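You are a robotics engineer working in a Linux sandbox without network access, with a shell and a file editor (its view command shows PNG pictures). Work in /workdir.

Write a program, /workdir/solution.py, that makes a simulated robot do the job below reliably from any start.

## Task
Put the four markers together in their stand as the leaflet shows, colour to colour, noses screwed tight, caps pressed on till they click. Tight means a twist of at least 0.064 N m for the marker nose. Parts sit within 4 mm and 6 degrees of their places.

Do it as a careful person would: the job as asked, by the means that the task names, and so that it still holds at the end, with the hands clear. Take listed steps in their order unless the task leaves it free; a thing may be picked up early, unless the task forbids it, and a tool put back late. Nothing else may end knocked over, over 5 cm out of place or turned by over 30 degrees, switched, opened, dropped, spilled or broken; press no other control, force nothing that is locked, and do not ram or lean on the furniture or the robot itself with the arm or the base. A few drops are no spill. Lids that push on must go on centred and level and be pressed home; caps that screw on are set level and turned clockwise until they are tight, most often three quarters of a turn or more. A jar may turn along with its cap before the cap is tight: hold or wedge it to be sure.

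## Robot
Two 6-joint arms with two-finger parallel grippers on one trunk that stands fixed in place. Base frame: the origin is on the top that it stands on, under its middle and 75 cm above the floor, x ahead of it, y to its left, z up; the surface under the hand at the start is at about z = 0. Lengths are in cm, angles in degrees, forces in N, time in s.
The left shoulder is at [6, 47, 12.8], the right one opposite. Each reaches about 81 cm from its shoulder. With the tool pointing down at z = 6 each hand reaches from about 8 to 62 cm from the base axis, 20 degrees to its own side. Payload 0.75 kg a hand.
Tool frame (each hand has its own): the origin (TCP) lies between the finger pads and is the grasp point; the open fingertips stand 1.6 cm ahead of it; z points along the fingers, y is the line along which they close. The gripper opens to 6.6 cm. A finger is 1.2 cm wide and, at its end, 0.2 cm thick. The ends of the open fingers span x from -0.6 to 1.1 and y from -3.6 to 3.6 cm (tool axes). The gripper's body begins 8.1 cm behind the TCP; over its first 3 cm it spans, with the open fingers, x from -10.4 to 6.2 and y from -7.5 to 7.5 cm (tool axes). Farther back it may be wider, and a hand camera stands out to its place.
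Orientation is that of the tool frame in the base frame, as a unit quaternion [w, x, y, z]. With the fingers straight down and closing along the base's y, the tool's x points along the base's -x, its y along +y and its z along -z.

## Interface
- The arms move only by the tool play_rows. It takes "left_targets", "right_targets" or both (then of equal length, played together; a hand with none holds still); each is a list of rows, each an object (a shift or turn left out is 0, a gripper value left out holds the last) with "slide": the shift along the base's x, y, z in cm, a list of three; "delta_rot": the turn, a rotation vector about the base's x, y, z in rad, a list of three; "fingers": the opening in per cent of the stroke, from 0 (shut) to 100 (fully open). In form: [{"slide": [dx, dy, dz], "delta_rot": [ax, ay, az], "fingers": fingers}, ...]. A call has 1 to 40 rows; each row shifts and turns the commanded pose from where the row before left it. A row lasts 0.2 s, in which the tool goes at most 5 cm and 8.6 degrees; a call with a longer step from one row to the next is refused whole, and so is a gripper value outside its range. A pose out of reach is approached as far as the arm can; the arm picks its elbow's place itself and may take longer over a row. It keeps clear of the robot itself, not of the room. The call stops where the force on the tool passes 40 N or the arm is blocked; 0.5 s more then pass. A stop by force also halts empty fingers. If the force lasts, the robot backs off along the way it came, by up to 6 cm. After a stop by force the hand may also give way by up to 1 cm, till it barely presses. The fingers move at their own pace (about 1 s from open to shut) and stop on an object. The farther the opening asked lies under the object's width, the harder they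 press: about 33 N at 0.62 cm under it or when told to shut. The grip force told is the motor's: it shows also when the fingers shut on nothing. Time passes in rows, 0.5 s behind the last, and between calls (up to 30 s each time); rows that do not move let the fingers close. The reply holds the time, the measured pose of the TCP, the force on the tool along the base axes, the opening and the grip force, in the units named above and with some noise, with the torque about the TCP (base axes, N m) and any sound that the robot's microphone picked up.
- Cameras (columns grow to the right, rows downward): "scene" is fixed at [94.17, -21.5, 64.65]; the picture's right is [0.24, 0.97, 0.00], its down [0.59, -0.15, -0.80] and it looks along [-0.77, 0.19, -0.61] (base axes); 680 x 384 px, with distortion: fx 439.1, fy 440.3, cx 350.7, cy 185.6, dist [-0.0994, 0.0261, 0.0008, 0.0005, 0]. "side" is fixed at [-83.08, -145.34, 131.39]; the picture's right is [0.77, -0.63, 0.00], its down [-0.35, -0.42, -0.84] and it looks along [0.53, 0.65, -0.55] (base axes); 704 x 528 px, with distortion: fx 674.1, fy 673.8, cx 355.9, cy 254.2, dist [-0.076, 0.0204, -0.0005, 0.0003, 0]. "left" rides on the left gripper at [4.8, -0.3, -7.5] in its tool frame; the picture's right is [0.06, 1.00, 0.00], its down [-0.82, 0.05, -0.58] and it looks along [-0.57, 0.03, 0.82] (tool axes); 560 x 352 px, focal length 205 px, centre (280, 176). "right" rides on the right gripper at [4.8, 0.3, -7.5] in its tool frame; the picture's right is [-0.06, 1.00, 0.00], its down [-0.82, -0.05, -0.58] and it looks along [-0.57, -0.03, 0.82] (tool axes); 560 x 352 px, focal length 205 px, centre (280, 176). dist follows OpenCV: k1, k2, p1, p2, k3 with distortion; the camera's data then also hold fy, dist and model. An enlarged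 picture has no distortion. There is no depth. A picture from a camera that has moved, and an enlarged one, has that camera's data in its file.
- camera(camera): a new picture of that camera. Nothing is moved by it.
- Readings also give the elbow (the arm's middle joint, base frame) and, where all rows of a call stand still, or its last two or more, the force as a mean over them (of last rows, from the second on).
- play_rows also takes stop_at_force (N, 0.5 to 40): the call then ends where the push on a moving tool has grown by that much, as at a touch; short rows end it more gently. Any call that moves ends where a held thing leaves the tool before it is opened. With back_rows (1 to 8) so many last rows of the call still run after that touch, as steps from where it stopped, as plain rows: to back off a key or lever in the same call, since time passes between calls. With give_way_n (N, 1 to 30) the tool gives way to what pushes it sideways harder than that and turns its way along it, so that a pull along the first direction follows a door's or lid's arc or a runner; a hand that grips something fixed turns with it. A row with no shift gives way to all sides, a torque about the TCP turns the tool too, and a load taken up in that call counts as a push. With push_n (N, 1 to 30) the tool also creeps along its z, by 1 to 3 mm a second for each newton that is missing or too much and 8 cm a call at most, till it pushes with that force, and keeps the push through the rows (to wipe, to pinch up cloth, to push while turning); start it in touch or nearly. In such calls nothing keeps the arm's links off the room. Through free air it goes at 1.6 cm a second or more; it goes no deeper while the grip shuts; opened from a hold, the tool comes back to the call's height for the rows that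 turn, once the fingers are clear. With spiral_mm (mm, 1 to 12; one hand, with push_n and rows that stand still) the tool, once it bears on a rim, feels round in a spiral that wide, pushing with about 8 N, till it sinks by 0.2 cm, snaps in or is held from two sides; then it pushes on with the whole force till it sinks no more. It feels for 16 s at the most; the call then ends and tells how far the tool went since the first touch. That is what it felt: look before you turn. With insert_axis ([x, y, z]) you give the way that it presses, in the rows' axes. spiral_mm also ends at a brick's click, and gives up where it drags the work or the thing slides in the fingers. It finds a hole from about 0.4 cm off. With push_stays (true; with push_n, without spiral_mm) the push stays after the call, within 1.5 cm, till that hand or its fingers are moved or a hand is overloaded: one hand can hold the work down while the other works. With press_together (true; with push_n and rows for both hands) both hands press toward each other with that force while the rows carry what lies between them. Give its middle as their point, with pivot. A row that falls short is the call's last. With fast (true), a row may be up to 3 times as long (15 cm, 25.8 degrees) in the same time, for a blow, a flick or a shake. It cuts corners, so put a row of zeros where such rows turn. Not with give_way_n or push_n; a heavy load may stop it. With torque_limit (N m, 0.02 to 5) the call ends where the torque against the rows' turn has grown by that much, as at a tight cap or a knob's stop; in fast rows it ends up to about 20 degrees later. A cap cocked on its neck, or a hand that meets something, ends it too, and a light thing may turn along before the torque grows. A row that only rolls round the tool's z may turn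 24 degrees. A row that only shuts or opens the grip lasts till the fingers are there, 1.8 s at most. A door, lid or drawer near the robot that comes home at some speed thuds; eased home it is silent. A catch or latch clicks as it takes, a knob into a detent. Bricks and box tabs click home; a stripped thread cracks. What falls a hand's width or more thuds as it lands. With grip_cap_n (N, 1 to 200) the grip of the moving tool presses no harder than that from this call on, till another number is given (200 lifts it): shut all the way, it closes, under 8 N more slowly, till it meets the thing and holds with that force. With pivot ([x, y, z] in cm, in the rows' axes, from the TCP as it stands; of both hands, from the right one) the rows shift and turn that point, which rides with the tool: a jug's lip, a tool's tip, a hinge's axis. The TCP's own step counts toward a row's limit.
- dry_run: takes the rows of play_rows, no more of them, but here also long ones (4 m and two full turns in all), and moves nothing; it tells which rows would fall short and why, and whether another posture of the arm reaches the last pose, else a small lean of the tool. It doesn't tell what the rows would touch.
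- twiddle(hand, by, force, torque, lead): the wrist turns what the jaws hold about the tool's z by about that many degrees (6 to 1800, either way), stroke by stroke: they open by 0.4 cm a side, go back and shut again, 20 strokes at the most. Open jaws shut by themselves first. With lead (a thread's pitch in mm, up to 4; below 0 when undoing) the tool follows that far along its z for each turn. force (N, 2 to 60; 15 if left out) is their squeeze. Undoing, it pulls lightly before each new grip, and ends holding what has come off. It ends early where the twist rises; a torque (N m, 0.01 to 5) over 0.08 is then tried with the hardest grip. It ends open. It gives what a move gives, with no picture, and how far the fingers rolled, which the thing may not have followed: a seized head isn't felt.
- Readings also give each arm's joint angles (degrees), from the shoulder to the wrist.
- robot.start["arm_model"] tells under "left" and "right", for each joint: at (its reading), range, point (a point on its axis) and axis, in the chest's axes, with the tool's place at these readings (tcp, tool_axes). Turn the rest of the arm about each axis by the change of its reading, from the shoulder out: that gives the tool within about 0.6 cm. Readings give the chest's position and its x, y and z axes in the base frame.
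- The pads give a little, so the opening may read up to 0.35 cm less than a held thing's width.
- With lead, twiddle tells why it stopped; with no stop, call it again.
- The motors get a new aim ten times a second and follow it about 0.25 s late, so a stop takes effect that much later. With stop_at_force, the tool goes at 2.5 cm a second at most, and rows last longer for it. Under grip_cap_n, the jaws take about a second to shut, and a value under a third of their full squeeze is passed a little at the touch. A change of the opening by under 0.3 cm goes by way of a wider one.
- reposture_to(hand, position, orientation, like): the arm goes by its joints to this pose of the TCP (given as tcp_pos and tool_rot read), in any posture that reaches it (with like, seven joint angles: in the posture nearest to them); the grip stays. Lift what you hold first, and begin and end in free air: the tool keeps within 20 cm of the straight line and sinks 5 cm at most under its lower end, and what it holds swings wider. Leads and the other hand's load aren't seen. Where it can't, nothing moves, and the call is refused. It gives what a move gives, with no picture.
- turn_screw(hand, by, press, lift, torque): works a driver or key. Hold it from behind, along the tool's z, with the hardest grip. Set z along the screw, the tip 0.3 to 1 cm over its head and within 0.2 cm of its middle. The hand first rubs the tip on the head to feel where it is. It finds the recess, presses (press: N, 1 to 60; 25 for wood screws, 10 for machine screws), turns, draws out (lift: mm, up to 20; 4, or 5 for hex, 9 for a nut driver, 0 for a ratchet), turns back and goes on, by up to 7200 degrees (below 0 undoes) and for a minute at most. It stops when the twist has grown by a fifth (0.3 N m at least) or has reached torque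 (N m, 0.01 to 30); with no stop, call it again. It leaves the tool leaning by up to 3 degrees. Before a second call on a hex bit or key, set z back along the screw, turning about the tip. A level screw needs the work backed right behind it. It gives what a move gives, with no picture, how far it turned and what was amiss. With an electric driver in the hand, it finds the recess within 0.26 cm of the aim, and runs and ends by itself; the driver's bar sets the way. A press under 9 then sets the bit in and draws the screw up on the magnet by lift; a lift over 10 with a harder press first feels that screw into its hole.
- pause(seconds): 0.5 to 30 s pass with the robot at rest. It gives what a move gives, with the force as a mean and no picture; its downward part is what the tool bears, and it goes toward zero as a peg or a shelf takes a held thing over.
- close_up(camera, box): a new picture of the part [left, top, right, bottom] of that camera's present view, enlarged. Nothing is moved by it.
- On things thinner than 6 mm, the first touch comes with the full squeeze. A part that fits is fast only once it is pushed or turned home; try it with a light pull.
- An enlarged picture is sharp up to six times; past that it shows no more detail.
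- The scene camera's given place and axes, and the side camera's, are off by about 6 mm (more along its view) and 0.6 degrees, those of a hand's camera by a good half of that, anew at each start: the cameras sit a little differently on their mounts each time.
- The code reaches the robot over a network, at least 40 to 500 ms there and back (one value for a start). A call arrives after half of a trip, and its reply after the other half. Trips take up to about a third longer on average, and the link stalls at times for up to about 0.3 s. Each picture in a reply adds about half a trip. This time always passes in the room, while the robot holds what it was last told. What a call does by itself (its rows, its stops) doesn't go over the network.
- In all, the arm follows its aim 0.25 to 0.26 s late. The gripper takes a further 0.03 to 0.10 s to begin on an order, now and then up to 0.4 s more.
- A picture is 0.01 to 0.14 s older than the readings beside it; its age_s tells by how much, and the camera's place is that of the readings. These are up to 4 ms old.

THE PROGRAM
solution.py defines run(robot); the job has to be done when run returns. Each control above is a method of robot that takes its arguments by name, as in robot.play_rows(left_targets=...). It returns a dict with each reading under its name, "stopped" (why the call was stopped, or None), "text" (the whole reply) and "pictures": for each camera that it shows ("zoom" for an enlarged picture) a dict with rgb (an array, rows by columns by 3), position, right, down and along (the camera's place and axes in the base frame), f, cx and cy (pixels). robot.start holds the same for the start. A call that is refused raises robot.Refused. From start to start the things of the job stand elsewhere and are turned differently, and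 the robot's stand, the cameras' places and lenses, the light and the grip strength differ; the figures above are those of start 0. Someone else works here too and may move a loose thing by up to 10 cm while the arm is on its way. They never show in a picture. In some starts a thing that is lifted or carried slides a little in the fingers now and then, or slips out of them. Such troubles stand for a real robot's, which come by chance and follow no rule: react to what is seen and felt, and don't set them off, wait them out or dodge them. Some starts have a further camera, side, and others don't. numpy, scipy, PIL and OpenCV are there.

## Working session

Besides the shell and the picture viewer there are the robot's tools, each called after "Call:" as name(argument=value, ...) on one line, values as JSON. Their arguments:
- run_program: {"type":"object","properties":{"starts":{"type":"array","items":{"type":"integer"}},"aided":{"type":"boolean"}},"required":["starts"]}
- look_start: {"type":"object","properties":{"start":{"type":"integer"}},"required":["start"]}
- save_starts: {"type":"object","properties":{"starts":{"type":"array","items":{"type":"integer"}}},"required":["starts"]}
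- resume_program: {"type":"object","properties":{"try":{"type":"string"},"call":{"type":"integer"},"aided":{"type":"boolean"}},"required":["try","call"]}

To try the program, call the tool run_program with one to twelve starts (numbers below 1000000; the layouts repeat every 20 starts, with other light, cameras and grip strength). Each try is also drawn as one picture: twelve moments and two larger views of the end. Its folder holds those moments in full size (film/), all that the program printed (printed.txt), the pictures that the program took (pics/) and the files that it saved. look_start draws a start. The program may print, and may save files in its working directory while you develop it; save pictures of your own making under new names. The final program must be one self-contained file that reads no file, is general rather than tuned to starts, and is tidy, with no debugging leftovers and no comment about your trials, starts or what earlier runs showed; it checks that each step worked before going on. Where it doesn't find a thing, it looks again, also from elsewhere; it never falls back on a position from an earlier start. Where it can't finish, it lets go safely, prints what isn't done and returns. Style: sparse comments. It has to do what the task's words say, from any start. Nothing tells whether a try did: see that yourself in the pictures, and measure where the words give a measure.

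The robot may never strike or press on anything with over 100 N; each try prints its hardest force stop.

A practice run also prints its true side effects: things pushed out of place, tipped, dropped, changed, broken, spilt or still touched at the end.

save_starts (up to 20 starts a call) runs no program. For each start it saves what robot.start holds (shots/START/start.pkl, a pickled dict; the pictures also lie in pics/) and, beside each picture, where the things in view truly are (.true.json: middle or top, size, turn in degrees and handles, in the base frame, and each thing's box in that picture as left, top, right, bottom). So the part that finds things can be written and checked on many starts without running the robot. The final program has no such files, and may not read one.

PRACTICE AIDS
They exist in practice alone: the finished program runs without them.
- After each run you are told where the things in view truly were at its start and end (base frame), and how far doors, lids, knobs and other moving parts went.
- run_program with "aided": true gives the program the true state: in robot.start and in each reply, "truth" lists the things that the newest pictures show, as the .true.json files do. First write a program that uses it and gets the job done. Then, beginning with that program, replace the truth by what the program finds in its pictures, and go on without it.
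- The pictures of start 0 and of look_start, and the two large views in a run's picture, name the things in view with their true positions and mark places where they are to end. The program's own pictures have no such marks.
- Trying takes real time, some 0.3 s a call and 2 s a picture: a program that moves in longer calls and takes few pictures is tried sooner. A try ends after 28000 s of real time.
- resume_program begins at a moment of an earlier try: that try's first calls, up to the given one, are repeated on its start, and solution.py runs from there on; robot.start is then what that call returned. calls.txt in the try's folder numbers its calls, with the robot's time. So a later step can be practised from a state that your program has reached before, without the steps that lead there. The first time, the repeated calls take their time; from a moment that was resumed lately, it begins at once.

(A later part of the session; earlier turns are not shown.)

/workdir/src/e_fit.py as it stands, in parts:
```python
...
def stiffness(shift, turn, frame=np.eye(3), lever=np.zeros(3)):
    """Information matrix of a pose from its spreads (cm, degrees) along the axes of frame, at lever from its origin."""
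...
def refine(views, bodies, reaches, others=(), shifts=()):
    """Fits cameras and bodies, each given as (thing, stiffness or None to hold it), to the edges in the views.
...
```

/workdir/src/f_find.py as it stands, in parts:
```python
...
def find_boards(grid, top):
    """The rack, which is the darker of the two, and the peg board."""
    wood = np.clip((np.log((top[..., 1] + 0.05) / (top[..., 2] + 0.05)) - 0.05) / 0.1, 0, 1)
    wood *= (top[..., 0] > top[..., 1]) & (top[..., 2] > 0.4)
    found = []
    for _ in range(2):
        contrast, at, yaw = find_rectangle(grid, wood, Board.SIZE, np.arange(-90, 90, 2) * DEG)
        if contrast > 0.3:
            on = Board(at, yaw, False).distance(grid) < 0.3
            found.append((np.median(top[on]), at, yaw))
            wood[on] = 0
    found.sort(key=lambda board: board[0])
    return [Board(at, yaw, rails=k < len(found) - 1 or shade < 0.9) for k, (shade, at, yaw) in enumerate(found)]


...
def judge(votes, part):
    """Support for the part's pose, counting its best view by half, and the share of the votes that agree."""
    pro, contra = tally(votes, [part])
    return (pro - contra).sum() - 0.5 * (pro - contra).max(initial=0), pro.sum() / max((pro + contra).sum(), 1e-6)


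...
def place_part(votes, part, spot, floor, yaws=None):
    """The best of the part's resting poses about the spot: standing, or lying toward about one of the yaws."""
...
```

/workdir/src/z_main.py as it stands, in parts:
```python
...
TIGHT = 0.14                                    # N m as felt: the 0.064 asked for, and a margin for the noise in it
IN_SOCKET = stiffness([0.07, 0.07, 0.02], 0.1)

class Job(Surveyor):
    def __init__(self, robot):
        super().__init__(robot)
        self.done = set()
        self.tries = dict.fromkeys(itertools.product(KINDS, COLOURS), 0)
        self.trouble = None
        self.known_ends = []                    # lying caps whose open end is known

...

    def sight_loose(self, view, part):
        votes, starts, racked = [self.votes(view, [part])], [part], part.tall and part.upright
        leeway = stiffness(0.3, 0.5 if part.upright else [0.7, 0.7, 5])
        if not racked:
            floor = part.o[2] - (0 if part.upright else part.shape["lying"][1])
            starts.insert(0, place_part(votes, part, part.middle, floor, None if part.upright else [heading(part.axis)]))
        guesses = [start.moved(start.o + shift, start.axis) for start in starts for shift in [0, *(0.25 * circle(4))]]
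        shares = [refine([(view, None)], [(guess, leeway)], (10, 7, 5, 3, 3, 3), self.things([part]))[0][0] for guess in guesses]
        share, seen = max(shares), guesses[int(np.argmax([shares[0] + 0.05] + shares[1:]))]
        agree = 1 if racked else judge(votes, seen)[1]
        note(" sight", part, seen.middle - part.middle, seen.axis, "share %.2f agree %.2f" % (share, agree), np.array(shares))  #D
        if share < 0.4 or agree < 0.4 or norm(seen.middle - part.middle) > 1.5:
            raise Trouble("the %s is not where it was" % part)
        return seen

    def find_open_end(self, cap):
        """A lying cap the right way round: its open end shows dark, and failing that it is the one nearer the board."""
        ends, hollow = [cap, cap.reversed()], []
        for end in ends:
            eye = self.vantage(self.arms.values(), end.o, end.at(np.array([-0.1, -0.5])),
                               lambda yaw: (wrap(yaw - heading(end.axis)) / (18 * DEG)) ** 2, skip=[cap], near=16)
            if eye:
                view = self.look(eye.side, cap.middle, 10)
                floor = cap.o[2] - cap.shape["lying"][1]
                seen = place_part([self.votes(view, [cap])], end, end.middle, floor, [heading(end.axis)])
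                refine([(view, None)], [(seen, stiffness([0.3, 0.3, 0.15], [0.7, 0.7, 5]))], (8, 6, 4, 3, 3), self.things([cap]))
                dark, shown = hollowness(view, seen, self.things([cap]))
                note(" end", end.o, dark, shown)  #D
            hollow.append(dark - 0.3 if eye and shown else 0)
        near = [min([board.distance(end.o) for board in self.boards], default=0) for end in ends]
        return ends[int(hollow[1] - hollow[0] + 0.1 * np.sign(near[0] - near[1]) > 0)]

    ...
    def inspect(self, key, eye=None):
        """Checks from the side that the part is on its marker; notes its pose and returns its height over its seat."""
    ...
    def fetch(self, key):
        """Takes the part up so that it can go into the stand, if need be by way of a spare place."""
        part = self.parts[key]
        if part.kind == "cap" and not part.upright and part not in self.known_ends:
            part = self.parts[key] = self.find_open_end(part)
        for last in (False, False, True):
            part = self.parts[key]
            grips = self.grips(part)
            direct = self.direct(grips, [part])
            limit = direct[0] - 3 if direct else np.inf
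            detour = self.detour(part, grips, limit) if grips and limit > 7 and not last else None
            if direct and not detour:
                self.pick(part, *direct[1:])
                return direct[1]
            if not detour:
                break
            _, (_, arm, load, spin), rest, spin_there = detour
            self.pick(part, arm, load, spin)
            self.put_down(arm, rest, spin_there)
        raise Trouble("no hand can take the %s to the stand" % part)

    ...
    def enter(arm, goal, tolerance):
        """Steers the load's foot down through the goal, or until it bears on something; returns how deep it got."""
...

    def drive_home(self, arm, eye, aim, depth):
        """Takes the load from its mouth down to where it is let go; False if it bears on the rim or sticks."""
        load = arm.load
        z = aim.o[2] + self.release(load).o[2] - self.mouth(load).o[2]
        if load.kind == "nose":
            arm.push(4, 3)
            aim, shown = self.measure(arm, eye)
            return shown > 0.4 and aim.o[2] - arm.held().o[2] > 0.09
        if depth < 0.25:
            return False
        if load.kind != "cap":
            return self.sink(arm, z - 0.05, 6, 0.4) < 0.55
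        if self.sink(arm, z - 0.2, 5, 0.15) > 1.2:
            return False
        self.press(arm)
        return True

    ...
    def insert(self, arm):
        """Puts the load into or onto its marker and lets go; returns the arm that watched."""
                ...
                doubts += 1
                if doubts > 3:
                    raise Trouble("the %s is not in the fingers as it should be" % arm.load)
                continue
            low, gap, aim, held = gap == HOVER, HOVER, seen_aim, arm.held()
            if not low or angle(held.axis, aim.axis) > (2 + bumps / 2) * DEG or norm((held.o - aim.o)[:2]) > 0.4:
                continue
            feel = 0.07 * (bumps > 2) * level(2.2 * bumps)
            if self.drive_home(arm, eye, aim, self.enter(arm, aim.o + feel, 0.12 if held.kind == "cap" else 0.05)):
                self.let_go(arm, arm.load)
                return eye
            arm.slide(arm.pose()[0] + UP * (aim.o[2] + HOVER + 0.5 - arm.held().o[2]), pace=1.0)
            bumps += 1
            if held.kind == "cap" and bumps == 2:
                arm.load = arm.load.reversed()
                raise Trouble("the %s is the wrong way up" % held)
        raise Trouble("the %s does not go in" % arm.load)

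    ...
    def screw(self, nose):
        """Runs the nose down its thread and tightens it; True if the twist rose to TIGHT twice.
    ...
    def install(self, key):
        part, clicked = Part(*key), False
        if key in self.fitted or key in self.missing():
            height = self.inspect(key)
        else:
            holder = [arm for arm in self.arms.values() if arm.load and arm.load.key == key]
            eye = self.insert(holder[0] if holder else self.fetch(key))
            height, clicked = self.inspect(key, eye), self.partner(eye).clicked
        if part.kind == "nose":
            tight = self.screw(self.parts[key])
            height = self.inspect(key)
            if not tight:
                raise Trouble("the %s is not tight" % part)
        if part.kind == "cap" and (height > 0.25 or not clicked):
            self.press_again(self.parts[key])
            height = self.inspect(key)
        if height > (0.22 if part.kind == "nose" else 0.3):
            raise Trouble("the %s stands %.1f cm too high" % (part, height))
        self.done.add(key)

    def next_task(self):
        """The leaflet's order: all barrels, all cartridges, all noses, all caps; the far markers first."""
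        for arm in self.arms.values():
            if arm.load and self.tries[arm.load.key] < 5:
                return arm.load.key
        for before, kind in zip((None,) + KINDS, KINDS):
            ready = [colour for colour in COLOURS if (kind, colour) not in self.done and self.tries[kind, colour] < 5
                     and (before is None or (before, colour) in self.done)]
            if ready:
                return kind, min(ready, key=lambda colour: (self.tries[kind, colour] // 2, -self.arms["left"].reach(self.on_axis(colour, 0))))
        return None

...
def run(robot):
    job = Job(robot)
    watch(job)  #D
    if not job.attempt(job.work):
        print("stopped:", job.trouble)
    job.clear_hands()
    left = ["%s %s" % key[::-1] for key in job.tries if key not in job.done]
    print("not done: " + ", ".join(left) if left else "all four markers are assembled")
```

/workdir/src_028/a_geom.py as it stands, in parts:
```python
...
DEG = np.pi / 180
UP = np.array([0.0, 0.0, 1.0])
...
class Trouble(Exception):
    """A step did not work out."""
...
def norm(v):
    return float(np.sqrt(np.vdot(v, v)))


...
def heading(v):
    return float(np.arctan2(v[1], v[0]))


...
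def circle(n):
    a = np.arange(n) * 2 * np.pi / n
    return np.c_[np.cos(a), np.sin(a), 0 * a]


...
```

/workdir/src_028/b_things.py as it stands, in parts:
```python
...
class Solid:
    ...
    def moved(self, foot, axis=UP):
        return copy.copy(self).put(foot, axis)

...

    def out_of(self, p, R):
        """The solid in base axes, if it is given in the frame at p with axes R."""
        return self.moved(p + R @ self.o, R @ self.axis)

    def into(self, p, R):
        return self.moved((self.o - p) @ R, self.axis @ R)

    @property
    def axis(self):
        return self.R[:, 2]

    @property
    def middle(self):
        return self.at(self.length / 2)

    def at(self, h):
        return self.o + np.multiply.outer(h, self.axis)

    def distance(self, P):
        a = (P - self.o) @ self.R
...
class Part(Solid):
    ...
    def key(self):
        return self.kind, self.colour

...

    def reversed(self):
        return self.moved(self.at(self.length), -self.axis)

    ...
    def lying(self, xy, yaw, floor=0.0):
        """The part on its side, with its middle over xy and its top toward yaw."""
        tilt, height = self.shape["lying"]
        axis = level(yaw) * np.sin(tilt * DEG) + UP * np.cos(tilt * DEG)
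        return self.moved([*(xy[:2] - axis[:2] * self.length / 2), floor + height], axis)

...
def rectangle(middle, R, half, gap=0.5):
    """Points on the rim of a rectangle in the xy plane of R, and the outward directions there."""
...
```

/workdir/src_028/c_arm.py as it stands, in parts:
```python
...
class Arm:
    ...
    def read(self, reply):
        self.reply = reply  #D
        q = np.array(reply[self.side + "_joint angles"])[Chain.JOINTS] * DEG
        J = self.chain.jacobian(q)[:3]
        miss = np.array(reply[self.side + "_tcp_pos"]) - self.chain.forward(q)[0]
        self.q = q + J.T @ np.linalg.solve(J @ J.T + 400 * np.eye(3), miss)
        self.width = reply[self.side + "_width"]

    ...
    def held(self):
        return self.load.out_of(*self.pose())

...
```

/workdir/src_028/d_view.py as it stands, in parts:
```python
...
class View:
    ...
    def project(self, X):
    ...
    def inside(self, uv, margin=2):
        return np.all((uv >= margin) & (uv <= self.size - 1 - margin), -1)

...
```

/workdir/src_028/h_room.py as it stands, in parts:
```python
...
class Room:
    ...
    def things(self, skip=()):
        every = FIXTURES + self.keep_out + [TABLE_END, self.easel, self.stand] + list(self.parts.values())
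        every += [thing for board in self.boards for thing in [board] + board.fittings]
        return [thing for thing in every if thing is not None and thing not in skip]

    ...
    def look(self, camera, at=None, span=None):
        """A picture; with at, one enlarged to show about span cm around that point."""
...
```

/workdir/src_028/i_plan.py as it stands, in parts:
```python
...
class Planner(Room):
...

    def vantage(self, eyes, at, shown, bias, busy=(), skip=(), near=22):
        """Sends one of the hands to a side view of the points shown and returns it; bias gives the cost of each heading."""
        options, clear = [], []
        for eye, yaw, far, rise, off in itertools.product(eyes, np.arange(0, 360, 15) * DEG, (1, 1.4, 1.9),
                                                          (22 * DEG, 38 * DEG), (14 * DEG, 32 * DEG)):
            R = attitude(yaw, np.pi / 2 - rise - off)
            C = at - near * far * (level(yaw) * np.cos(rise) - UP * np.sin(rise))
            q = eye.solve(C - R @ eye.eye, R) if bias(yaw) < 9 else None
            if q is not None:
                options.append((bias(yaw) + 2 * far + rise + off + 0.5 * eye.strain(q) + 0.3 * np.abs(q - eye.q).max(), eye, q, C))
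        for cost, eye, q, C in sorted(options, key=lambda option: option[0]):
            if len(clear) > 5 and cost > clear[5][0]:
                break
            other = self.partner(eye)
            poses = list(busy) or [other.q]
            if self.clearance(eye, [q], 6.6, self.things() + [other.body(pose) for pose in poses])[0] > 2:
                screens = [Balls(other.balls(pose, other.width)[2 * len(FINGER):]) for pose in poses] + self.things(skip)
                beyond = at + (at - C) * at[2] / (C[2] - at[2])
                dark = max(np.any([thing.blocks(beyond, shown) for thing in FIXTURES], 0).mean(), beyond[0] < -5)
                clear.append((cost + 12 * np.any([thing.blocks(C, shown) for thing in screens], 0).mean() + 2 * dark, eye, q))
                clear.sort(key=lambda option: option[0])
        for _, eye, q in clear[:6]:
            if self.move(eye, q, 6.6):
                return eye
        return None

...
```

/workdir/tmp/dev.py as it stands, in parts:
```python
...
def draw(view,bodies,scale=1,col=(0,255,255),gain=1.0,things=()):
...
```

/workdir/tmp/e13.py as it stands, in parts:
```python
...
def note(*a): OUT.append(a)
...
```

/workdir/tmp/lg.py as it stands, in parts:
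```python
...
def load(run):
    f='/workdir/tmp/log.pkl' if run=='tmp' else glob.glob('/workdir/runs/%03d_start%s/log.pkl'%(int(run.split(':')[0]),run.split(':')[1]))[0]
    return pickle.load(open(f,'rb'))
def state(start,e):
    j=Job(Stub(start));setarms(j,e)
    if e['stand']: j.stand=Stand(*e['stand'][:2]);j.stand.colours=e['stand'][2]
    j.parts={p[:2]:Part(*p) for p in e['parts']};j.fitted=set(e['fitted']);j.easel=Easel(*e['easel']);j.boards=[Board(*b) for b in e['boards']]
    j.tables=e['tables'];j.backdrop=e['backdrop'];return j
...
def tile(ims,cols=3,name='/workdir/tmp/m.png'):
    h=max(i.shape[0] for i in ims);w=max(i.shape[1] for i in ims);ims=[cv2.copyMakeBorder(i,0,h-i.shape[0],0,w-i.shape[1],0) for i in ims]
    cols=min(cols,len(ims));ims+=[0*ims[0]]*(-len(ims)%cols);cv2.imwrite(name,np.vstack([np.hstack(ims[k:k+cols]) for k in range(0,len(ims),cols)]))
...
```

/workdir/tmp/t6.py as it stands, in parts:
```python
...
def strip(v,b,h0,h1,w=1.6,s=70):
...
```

View /workdir/tmp/m.png

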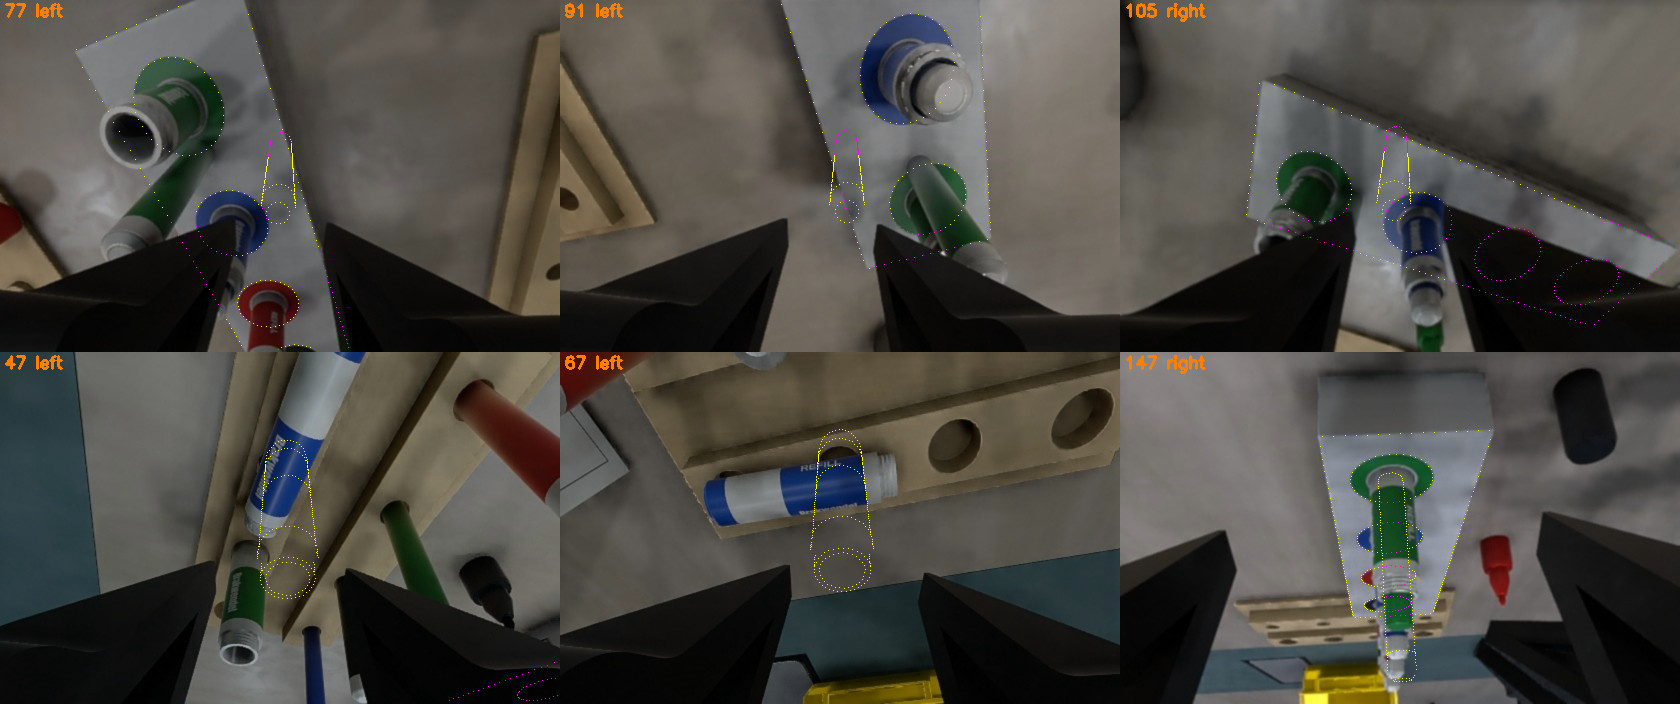

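```bash
cd /workdir/tmp; cat > st2.py <<'E'
import re,glob,sys,numpy as np
n=0;runs=0
for f in sorted(glob.glob('/workdir/runs/0*/notes.txt')):
    r=int(f.split('/')[3][:3])
    if r<17: continue
    name=None;runs+=1;inj=False
    for l in open(f):
        m=re.search(r' insert (\w+ \w+)',l)
        if m: name=m[1];n+=1;first=True
        m=re.search(r'slid \[([^\]]*)\] tilt \[([^\]]*)\]',l)
        if m:
            s=np.array(m[1].split(),float);t=np.array(m[2].split(),float)
            if np.linalg.norm(s)>0.55 or np.linalg.norm(t)>6: print(f.split('/')[3],name,l.split()[0],first,s,t)
            first=False
        if 'INJECT' in l: inj=True
        elif 'slipped' in l:
            if not inj: print(f.split('/')[3],l.strip())
            inj=False
print(runs,n)
E
python3 st2.py; cat ../src/c_arm.py | sed -n 120,318p
```

```text
022_start314 black nose 580.4 False [-1.4  -0.07  0.45] [-1.87 -2.1 ]
022_start314 black nose 683.3 True [ 0.15 -0.01  0.89] [-7.64  6.71]
022_start314 black nose 758.2 True [-0.47  0.07  1.08] [-2.43 -1.98]
022_start314 black nose 762.6 False [-0.77  0.04  0.81] [-2.54  4.26]
022_start314 blue cap 1749.3 True [ 0.14  0.08 -0.57] [0.95 2.08]
025_start409 red barrel 185.1 True [ 0.1  -0.03  1.17] [0.79 0.37]
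025_start409 black cap 1440.0 True [ 0.2  -0.06 -0.77] [0.08 2.51]
028_start510 green cartridge 360.8 True [-0.83 -0.01  0.73] [-1.64  7.22]
028_start514 black nose 556.1 False [ 0.28  0.09 -0.5 ] [-0.24  5.11]
028_start514 black nose 559.0 False [-0.3  -0.09  0.52] [ 0.06 -6.15]
55 623
    def balls(self, q, opening, load=None):
        elbow, wrist, p, _, R = self.chain.links(q + self.error(q))
        finger = FINGER + [0, opening / 2, 0, 0]
        balls = [finger, finger * [1, -1, 1, 1], HAND]
        if load is not None:
            balls.append(np.c_[load.at(np.linspace(0.8, load.length - 0.8, 6)), np.full(6, load.radius)])
        balls = np.vstack(balls)
        balls[:, :3] = p + balls[:, :3] @ R.T
        t = np.linspace(0.15, 1, 7)[:, None]
        limbs = np.vstack([wrist + t * (elbow - wrist), elbow + 0.5 * t * (self.chain.base - elbow)])
        return np.vstack([balls, np.c_[limbs, np.full(14, 4.5)]])

    def body(self, q=None):
        """The arm with a margin around it, as an obstacle to the other one."""
        return Balls(self.balls(self.q if q is None else q, self.width, self.load) + [0, 0, 0, 2.5])

    def solve(self, p, R, margin=3.0):
        """Joint readings at which the tool truly has this pose, clear of limits and singularities, or None."""
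        q = self.chain.inverse(np.asarray(p, float), R)
        if q is None:
            return None
        q = q - self.error(q)
        low, high = self.chain.limits.T + np.array([[1], [-1]]) * margin * DEG
        if np.any(q < low) or np.any(q > high) or q[2] < self.chain.crank + 4 * margin * DEG or q[4] < 5 * margin * DEG:
            return None
        return q

    def strain(self, q):
        """Cost of a posture: stretched out, twisted, or near a limit, a singularity or a snag."""
        bend, twist, wrist, roll = (q[2] - self.chain.crank) / DEG, q[3] / DEG, q[4] / DEG, q[5] / DEG
        parts = [(40 - bend) / 15, abs(twist) / 60, (38 - wrist) / 12, (wrist - 110) / 10, (abs(roll) - 135) / 30]
        return float(np.sum(np.maximum(parts, 0) ** 2)) + sum(3 * np.exp(-(norm(q - snag) / (28 * DEG)) ** 2) for snag in self.snags)

    def radial(self, p):
        return heading(np.asarray(p)[:2] - self.chain.base[:2])

    def reach(self, p):
        return norm(np.asarray(p)[:2] - self.chain.base[:2])

    def band(self, q):
        """Half the width of each joint's dead band."""
        return np.array([0.14, 0.25 + 0.6 * abs(self.chain.loads(q)[1]), 0.5, 0.15, 0.2, 0.1]) * DEG

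    def lead(self, q, way):
        """How far the command has to stand ahead of the joints."""
        return way * self.band(q) - np.array([0, 0.6 * self.chain.loads(q)[1], 0, 0, 0, 0]) * DEG

    def rows(self, path, pace):
        """Rows through the joint readings in path; also the command and friction state they leave."""
        rows, cmd, way, last = [], self.cmd, self.way, self.q
        for q in path:
            way = np.where(np.abs(q - last) > 0.01 * DEG, np.sign(q - last), way)
            goal = q + self.lead(q, way)
            a, b = self.chain.forward(last), self.chain.forward(q)
            n = int(max(norm(b[0] - a[0]) / pace, np.abs(q - last).max() / (11 * DEG)) + 0.999) or 1
            while True:
                aims = [cmd] + [goal + (last - q) * (1 - k / n) for k in range(1, n + 1)]
                poses = [self.chain.forward(c) for c in aims]
                steps = [(b[0] - a[0], rotvec(b[1] @ a[1].T)) for a, b in zip(poses, poses[1:])]
                if all(norm(s) < 4.9 and norm(w) < 8.4 * DEG for s, w in steps[1:]):
                    break
                n += 1
            for s, w in steps:
                m = int(max(norm(s) / 4.9, norm(w) / (8.4 * DEG))) + 1
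                rows += [{"slide": (s / m).tolist(), "delta_rot": (w / m).tolist()} for _ in range(m)]
            cmd, last = goal, q
        return rows, cmd, way

    def play(self, rows, **options):
        """Plays rows; False if they were cut short."""
        for i in range(0, len(rows), 40):
            reply = self.robot.play_rows(**{self.side + "_targets": rows[i:i + 40]}, **options)
            self.read(reply)
            self.stopped = reply["stopped"] or ("out of reach" if "out of reach" in reply["text"] else None)
            self.clicked |= bool(re.search("heard.*(snap|click)", reply["text"]))
            if self.load is not None and self.width < self.load.radius:
                self.resync()
                raise Slipped(self)
            if self.stopped:
                self.resync()
                return False
        return True

    def resync(self):
        self.way = np.zeros(6)
        self.cmd = self.q + self.lead(self.q, self.way)

    def follow(self, path, pace=4.0, free=True, rest=0, fingers=None, **options):
        """Moves through joint readings. In free air the miss at the end corrects the command's estimate."""
        before = self.q
        rows, cmd, way = self.rows(path, pace)
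        if fingers is not None:
            rows[0]["fingers"] = 100 * fingers / 6.6
        if not self.play(rows + [{} for _ in range(rest)], **options):
            return False
        self.cmd, self.way = cmd, way
        if free:
            swept = np.abs(np.diff([before] + list(path), axis=0)).sum(0) > 0.5 * DEG
            slack = self.cmd - self.q - self.lead(self.q, 0)
            band = self.band(self.q)
            self.cmd = self.q + self.lead(self.q, 0) + np.where(swept, way * band, np.clip(slack, -band, band))
        return True

    def line(self, p, R=None, start=None, step=2.0):
        """Joint readings along a straight line to the pose, or None."""
        q = self.q if start is None else start
        p0, R0 = self.pose(q)
        w = np.zeros(3) if R is None else rotvec(R @ R0.T)
        n = int(max(norm(p - p0) / step, norm(w) / (7 * DEG))) + 1
        path = []
        for k in range(1, n + 1):
            nxt = self.solve(p0 + (p - p0) * k / n, rot(w * k / n) @ R0, margin=1.0)
            if nxt is None or np.abs(nxt - q).max() > 40 * DEG:
                return None
            q = nxt
            path.append(q)
        return path

    def slide(self, p, R=None, pace=2.0, **options):
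        path = self.line(np.asarray(p, float), R, step=pace)
        if path is None:
            raise Trouble("the %s arm cannot reach that pose" % self.side)
        return self.follow(path, pace, **options)

    def settle(self, p, R, tolerance, tip=PINCH, onward=-UP, tries=3):
        """Comes to the pose with the friction taken up for a stroke along onward."""
        goal = self.solve(p, R, margin=1.0)
        if goal is None or np.abs(goal - self.q).max() > 90 * DEG:
            raise Trouble("the %s arm cannot reach that pose" % self.side)
        rate = np.linalg.lstsq(self.chain.jacobian(goal + self.error(goal)), np.r_[onward, 0, 0, 0], rcond=1e-3)[0]
        rate = np.clip(rate, -3 * DEG, 3 * DEG)
        run_up = np.where(rate < -0.02 * DEG, -1, 1) * np.maximum(0.8 * np.abs(rate), np.array([3, 6, 6, 5, 5, 5]) * DEG / 10)
        for _ in range(tries):
            if not self.follow([goal - run_up, goal - run_up, goal - 0.4 * run_up, goal], pace=2.0, rest=1):
                raise Trouble("the %s arm was stopped: %s" % (self.side, self.stopped))
            if self.is_at(p, R, tolerance, tip, onward):
                break

    def is_at(self, p, R, tolerance, tip=PINCH, onward=-UP):
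        at, axes = self.pose()
        miss = at + axes @ tip - p - R @ tip
        return norm(np.cross(miss, onward)) < tolerance and abs(miss @ onward) < 2.5 * tolerance

    def nudge(self, miss, drops, **options):
        """Fine move without turning: one row for each drop, and sideways by miss.

        The turret is left in the middle of its dead band unless it has to move."""
        before = self.q
        true = before + self.error(before)
        wrist = self.chain.links(true)[1]
        out = level(self.radial(wrist))
        side = np.cross(UP, out) * self.chain.sign
        aside = miss @ side if abs(miss @ side) > 0.035 else 0.0
        way = np.sign(aside)
        slack = self.band(before)[0] * self.reach(wrist)
        shifts = np.outer(drops, -UP)
        shifts[0] += (aside + (0.8 * way - self.way[0]) * slack) * side + (miss @ out) * out
        as_read = self.chain.jacobian(before)[:3] @ np.linalg.pinv(self.chain.jacobian(true))[:, :3]
        shifts = np.diff(np.round(np.cumsum(shifts @ as_read.T, 0), 2), axis=0, prepend=0)
        if not self.play([{"slide": s.tolist()} for s in shifts], **options):
            return False
        moved = self.q - before
        p, R = self.chain.forward(self.cmd)
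        cmd = self.chain.inverse(p + shifts.sum(0), R)
        self.cmd = self.cmd + moved if cmd is None else cmd
        way = 0.8 * way + (aside - moved[0] * self.reach(wrist)) / slack
        self.way = np.where(np.abs(moved) > 0.15 * DEG, np.sign(moved), self.way)
        self.way[0] = np.sign(moved[0]) if abs(moved[0]) > 0.04 * DEG else np.clip(way, -1, 1)
        return True

    def roll(self, by, step, **options):
        """Turns the last joint alone, by step degrees a row."""
        n = int(abs(by) / (step * DEG)) + 1
        axis = self.chain.forward(self.cmd)[1][:, 2]
        done = self.play([{"delta_rot": (axis * by / n).tolist()} for _ in range(n)], **options)
        if done:
            self.cmd[5] += by * self.chain.sign
        return done

    def push(self, force, rows):
        """Starts to push down; returns the options that keep the push up.

        The soft arm slides outward under a push, the more the hand leans, so the push is aimed a little inward."""
        p, R = self.pose()
        axis = unit(-UP - (0.12 + 0.18 * norm(R[:2, 2])) * level(self.radial(p)))
        options = dict(push_n=force, insert_axis=axis.tolist())
        self.play([{} for _ in range(rows)], **options)
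        self.resync()
        return options

    def ease_off(self):
        """Takes back a push, which would drive the hand down once the fingers open."""
        if not self.stopped:
            self.play([{"slide": [0, 0, 0.25]} for _ in range(5)], stop_at_force=1)
        self.resync()

    def grip(self, opening):
        self.play([{"fingers": float(np.clip(100 * opening / 6.6, 0, 100))}])
        return self.width
```

```bash
cd /workdir; python3 - <<'E'
p='src/z_main.py';s=open(p).read()
a=s.index("    def sight_loose(");b=s.index("    def find_open_end(")
s=s[:a]+'''    def match_loose(self, view, part, about):
        """The share of the outline that matches, that of the votes that agree, and the pose found near the one given."""
        votes, starts, racked = [self.votes(view, [part])], [about], part.tall and part.upright
        leeway = stiffness(0.3, 0.5 if part.upright else [0.7, 0.7, 5])
        if not racked:
            starts.insert(0, place_part(votes, about, about.middle, about.floor, None if part.upright else [heading(about.axis)]))
        guesses = [start.moved(start.o + shift, start.axis) for start in starts for shift in [0, *(0.25 * circle(4))]]
        shares = [refine([(view, None)], [(guess, leeway)], (10, 7, 5, 3, 3, 3), self.things([part]))[0][0] for guess in guesses]
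        seen = guesses[int(np.argmax([shares[0] + 0.05] + shares[1:]))]
        note(" sight", part, seen.middle - part.middle, seen.axis, "share %.2f agree %.2f" % (max(shares), judge(votes, seen)[1]), np.array(shares))  #D
        return max(shares), 1 if racked else judge(votes, seen)[1], seen

    def sight_loose(self, view, part):
        share, agree, seen = self.match_loose(view, part, part)
        if share < 0.4 or agree < 0.4 or norm(seen.middle - part.middle) > 1.5:
            raise Trouble("the %s is not where it was" % part)
        return seen

    def find_top_end(self, part):
        """A lying part the right way round, by its outline from above."""
        eye = self.vantage(self.arms.values(), part.middle, part.at(np.linspace(0, part.length, 4)), lambda yaw: 0,
                           skip=[part], near=16, rises=(45, 58))
        if not eye:
            return part
        view = self.look(eye.side, part.middle, part.length + 8)
        (share, agree, _), (other, agree_other, seen) = (
            self.match_loose(view, part, part.lying(part.middle, heading(way * part.axis), part.floor)) for way in (1, -1))
        return part.lying(seen.middle, heading(seen.axis), part.floor) if other + agree_other > share + agree else part

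'''+s[b:]
s=s.replace('''                floor = cap.o[2] - cap.shape["lying"][1]
                seen = place_part([self.votes(view, [cap])], end, end.middle, floor, [heading(end.axis)])''','''                seen = place_part([self.votes(view, [cap])], end, end.middle, cap.floor, [heading(end.axis)])''')
s=s.replace('''        if part.kind == "cap" and not part.upright and part not in self.known_ends:
            part = self.parts[key] = self.find_open_end(part)
''','''        if not part.upright and part not in self.known_ends:
            self.parts[key] = self.find_open_end(part) if part.kind == "cap" else self.find_top_end(part)
''')
s=s.replace("# lying caps whose open end is known","# parts that were set down, and so lie a known way round")
s=s.replace('''    def drive_home(self, arm, eye, aim, depth):''','''    def drive_home(self, arm, eye, aim, depth, bumps):''')
s=s.replace("aim.o[2] - arm.held().o[2] > 0.09","aim.o[2] - arm.held().o[2] > 0.09 - 0.12 * bumps")
s=s.replace('''            if self.drive_home(arm, eye, aim, self.enter(arm, aim.o + feel, 0.12 if held.kind == "cap" else 0.05)):
''','''            depth = self.enter(arm, aim.o + feel, 0.12 if held.kind == "cap" else 0.05)
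            if self.drive_home(arm, eye, aim, depth, bumps):
''')
s=s.replace('''        if part.kind == "nose":
            tight = self.screw(self.parts[key])
            height = self.inspect(key)
            if not tight:
                raise Trouble("the %s is not tight" % part)
''','''        for _ in range(2):
            if part.kind == "nose" and (key not in self.tight or height > 0.22):
                if self.screw(self.parts[key]):
                    self.tight.add(key)
                height = self.inspect(key)
''')
s=s.replace('''        self.done = set()
''','''        self.done = set()
        self.tight = set()
''')
s=s.replace('''    left = ["%s %s" % key[::-1] for key in job.tries if key not in job.done]
''','''    for key in job.done - job.tight:
        if key[0] == "nose":
            print("the %s nose is down on its barrel, but the barrel spun before the full twist was felt" % key[1])
    left = ["%s %s" % key[::-1] for key in job.tries if key not in job.done]
''')
s=s.replace("self.tries[arm.load.key] < 5","self.tries[arm.load.key] < TRIES").replace("self.tries[kind, colour] < 5","self.tries[kind, colour] < TRIES")
s=s.replace("IN_SOCKET = ","TRIES = 6                                       # for each part\nIN_SOCKET = ",1)
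open(p,'w').write(s)

p='src/i_plan.py';s=open(p).read()
s=s.replace("busy=(), skip=(), near=22):","busy=(), skip=(), near=22, rises=(22, 38)):")
s=s.replace("(22 * DEG, 38 * DEG), (14 * DEG, 32 * DEG)):","np.array(rises) * DEG, (14 * DEG, 32 * DEG)):")
open(p,'w').write(s)

p='src/b_things.py';s=open(p).read()
s=s.replace('''    def reversed(self):''','''    @property
    def floor(self):
        return self.o[2] - (0 if self.upright else self.shape["lying"][1])

    def reversed(self):''')
open(p,'w').write(s)
E
sed -n 1,119p src/c_arm.py | grep -n "PINCH\|FINGER\|HAND" ; sed -n '/^FINGER/,/^$/p' src/c_arm.py; cd tmp; timeout 100 python3 - <<'E'
from lg import *
start,log=load('28:517');ims=[]
for i in (47,67,81,95):
    e=log[i];j=state(start,e);v=view(j,e);im=draw(v,[],1);b=[b for b in j.boards if b.rails][0]
    for z,col in((2.4,(0,255,255)),(0.8,(255,0,255))):
      for row in b.slots:
        for u in v.project(np.vstack([rectangle(row.mean(0)*[1,1,0]+z*UP,b.R,(11,2),0.4)[0]]+[s*[1,1,0]+z*UP+1.2*circle(16) for s in row if z>1])):
            if v.inside(u): im[int(u[1]),int(u[0])]=col
    ims.append(cv2.resize(im,None,fx=1.5,fy=1.5))
tile(ims,2)
E
```

```text
68:FINGER = np.array([(0.2, 0.15, 1.4, 0.3), (0.7, 0.15, 1.4, 0.3), (-0.05, 0.4, 0.6, 0.45), (0.7, 0.4, 0.6, 0.45),
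72:HAND = np.array([(x, y, -9, 2.1) for x in (-1.5, 0.5) for y in np.linspace(-6, 6, 6)]
75:PINCH = np.array([0.3, 0.0, 1.1])
FINGER = np.array([(0.2, 0.15, 1.4, 0.3), (0.7, 0.15, 1.4, 0.3), (-0.05, 0.4, 0.6, 0.45), (0.7, 0.4, 0.6, 0.45),
                   (-0.3, 0.7, -0.5, 0.65), (0.7, 0.7, -0.5, 0.65), (-0.75, 1.2, -1.9, 0.9), (0.75, 1.2, -1.9, 0.9),
                   (-1.3, 1.6, -3.5, 1.15), (0.85, 1.6, -3.5, 1.15), (-1.9, 1.7, -5, 1.25), (1.5, 1.7, -5, 1.25),
                   (-1.2, 1.7, -6.7, 1.4), (0.6, 1.7, -6.7, 1.4)])
HAND = np.array([(x, y, -9, 2.1) for x in (-1.5, 0.5) for y in np.linspace(-6, 6, 6)]
                + [(3.3, 0, -8.6, 1), (5, 0, -8.4, 1.4), (-9.4, -1, -11.7, 3), (-9.4, 1, -11.7, 3), (-6, 0, -12.3, 1.8),
                   (-0.8, 0, -12, 3.6), (-0.8, 0, -16, 4.3), (0, 0, -20, 5)])
PINCH = np.array([0.3, 0.0, 1.1])
```

View /workdir/tmp/m.png

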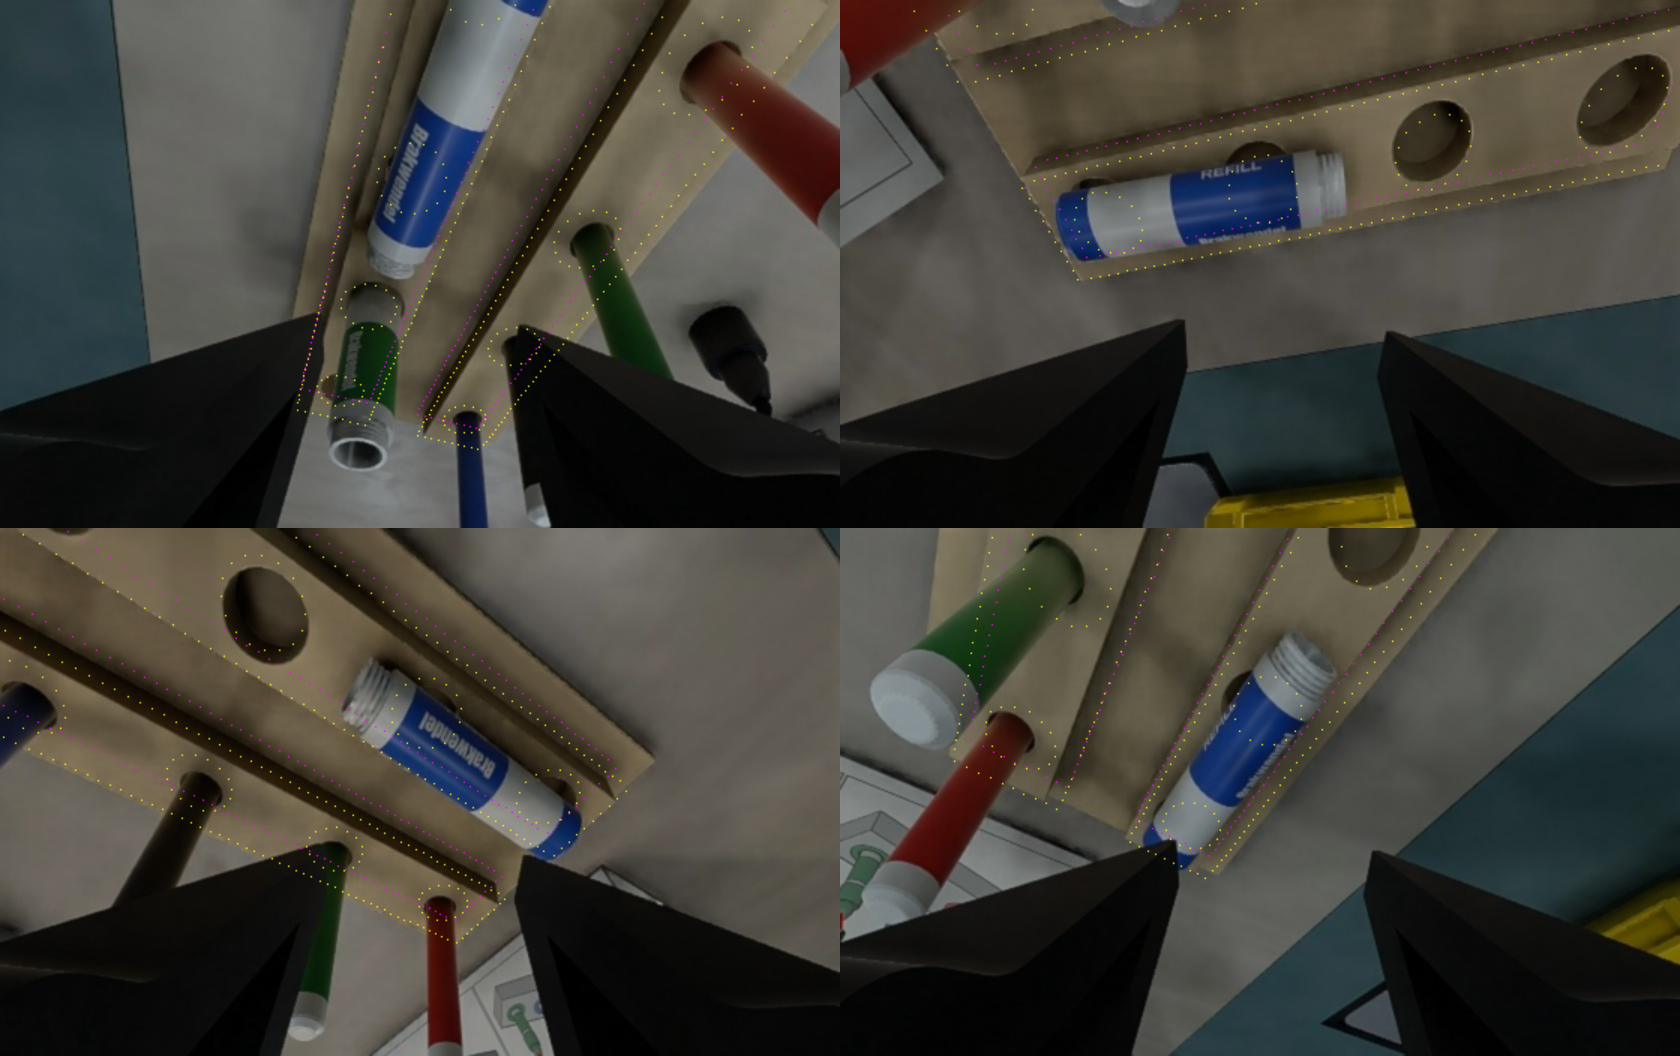

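```bash
cd /workdir; grep "rack blue barrel" runs/028_start517/notes.txt; cat runs/02[58]_*/notes.txt | grep "  rack" | awk '{print $(NF-2), $(NF-1), $NF}' | python3 -c "
import sys,numpy as np
L=[l.split() for l in sys.stdin]
for k in('barrel','cartridge'):
    a=np.array([[float(x) for x in l[1:]] for l in L if l[0]==k]);a=a[(a[:,0]>2)&(a[:,1]>0.5)]
    print(k,len(a),np.percentile(a[:,0],[0,1,5,50]),np.percentile(a[:,1],[0,1,2,5,10,50]));print(a[a[:,1]<0.8].tolist())
"
```

```text
  60.7 #42 p19   rack blue barrel 11.6 0.77
 236.7 #145 p46   rack blue barrel 4.6 0.72
 301.0 #181 p60   rack blue barrel 4.8 0.73
 421.0 #252 p80   rack blue barrel 5.2 0.69
 480.4 #288 p94   rack blue barrel 5.1 0.69
 540.2 #324 p108   rack blue barrel 6.0 0.71
1279.4 #734 p159   rack blue barrel 5.3 0.68
1520.1 #858 p175   rack blue barrel 5.2 0.68
barrel 108 [ 3.8    3.828  4.905 10.65 ] [0.68   0.6807 0.69   0.72   0.74   0.8   ]
[[11.0, 0.79], [10.1, 0.77], [7.9, 0.76], [8.4, 0.79], [5.3, 0.77], [5.4, 0.76], [7.9, 0.78], [7.9, 0.76], [9.7, 0.76], [8.4, 0.76], [11.1, 0.78], [9.1, 0.75], [9.7, 0.77], [8.9, 0.79], [3.8, 0.74], [7.8, 0.77], [11.6, 0.79], [11.2, 0.77], [11.6, 0.79], [10.9, 0.79], [7.7, 0.78], [8.8, 0.76], [9.2, 0.78], [3.8, 0.72], [4.2, 0.73], [6.7, 0.74], [6.3, 0.74], [5.3, 0.76], [5.9, 0.76], [8.4, 0.77], [11.2, 0.79], [8.8, 0.76], [9.1, 0.77], [7.6, 0.79], [6.6, 0.76], [4.7, 0.77], [11.6, 0.77], [4.6, 0.72], [7.6, 0.79], [4.8, 0.73], [5.2, 0.69], [5.1, 0.69], [6.0, 0.71], [5.3, 0.68], [5.2, 0.68], [7.5, 0.75], [5.8, 0.73]]
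cartridge 141 [ 2.2   3.44  5.7  15.5 ] [0.62 0.62 0.62 0.65 0.68 0.76]
[[20.6, 0.76], [23.5, 0.74], [20.1, 0.74], [12.7, 0.72], [16.5, 0.79], [12.7, 0.75], [10.0, 0.71], [13.9, 0.75], [14.2, 0.77], [14.1, 0.74], [13.7, 0.74], [11.4, 0.73], [19.8, 0.76], [18.0, 0.75], [7.7, 0.66], [17.1, 0.76], [18.4, 0.76], [20.5, 0.79], [18.7, 0.75], [19.7, 0.74], [14.5, 0.75], [15.6, 0.76], [12.3, 0.74], [14.8, 0.76], [18.8, 0.77], [14.1, 0.74], [3.8, 0.64], [25.8, 0.79], [18.3, 0.78], [17.6, 0.76], [16.4, 0.76], [19.1, 0.79], [8.6, 0.69], [20.4, 0.79], [7.8, 0.7], [18.6, 0.79], [12.8, 0.76], [23.2, 0.78], [14.1, 0.77], [7.1, 0.71], [8.1, 0.73], [17.2, 0.75], [14.8, 0.77], [5.8, 0.68], [5.6, 0.64], [5.7, 0.62], [7.1, 0.66], [5.1, 0.62], [11.8, 0.73], [10.9, 0.72], [13.1, 0.74], [11.4, 0.74], [14.1, 0.77], [17.0, 0.76], [15.9, 0.78], [9.1, 0.73], [12.4, 0.72], [16.0, 0.74], [12.1, 0.74], [6.7, 0.67], [5.5, 0.65], [7.6, 0.71], [16.5, 0.75], [17.4, 0.73], [15.4, 0.72], [15.4, 0.76], [22.5, 0.76], [21.5, 0.76], [18.2, 0.73], [16.7, 0.75], [7.9, 0.7], [7.1, 0.65], [25.0, 0.77], [19.4, 0.79], [12.7, 0.75], [15.3, 0.74], [13.7, 0.76], [11.2, 0.78], [9.2, 0.73], [5.6, 0.67], [2.2, 0.62], [19.9, 0.78], [21.4, 0.78], [23.3, 0.78], [25.3, 0.79], [15.5, 0.79], [12.7, 0.74], [14.3, 0.74], [8.0, 0.69], [15.1, 0.78], [12.2, 0.73], [13.9, 0.74], [7.3, 0.68], [15.6, 0.79], [14.1, 0.74], [12.8, 0.74], [7.6, 0.69], [14.9, 0.78], [13.5, 0.73], [12.5, 0.73], [7.0, 0.68], [15.5, 0.79], [12.0, 0.72], [13.4, 0.73], [7.3, 0.68], [12.4, 0.74], [11.5, 0.72], [12.6, 0.7], [16.4, 0.7], [3.2, 0.62]]
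```

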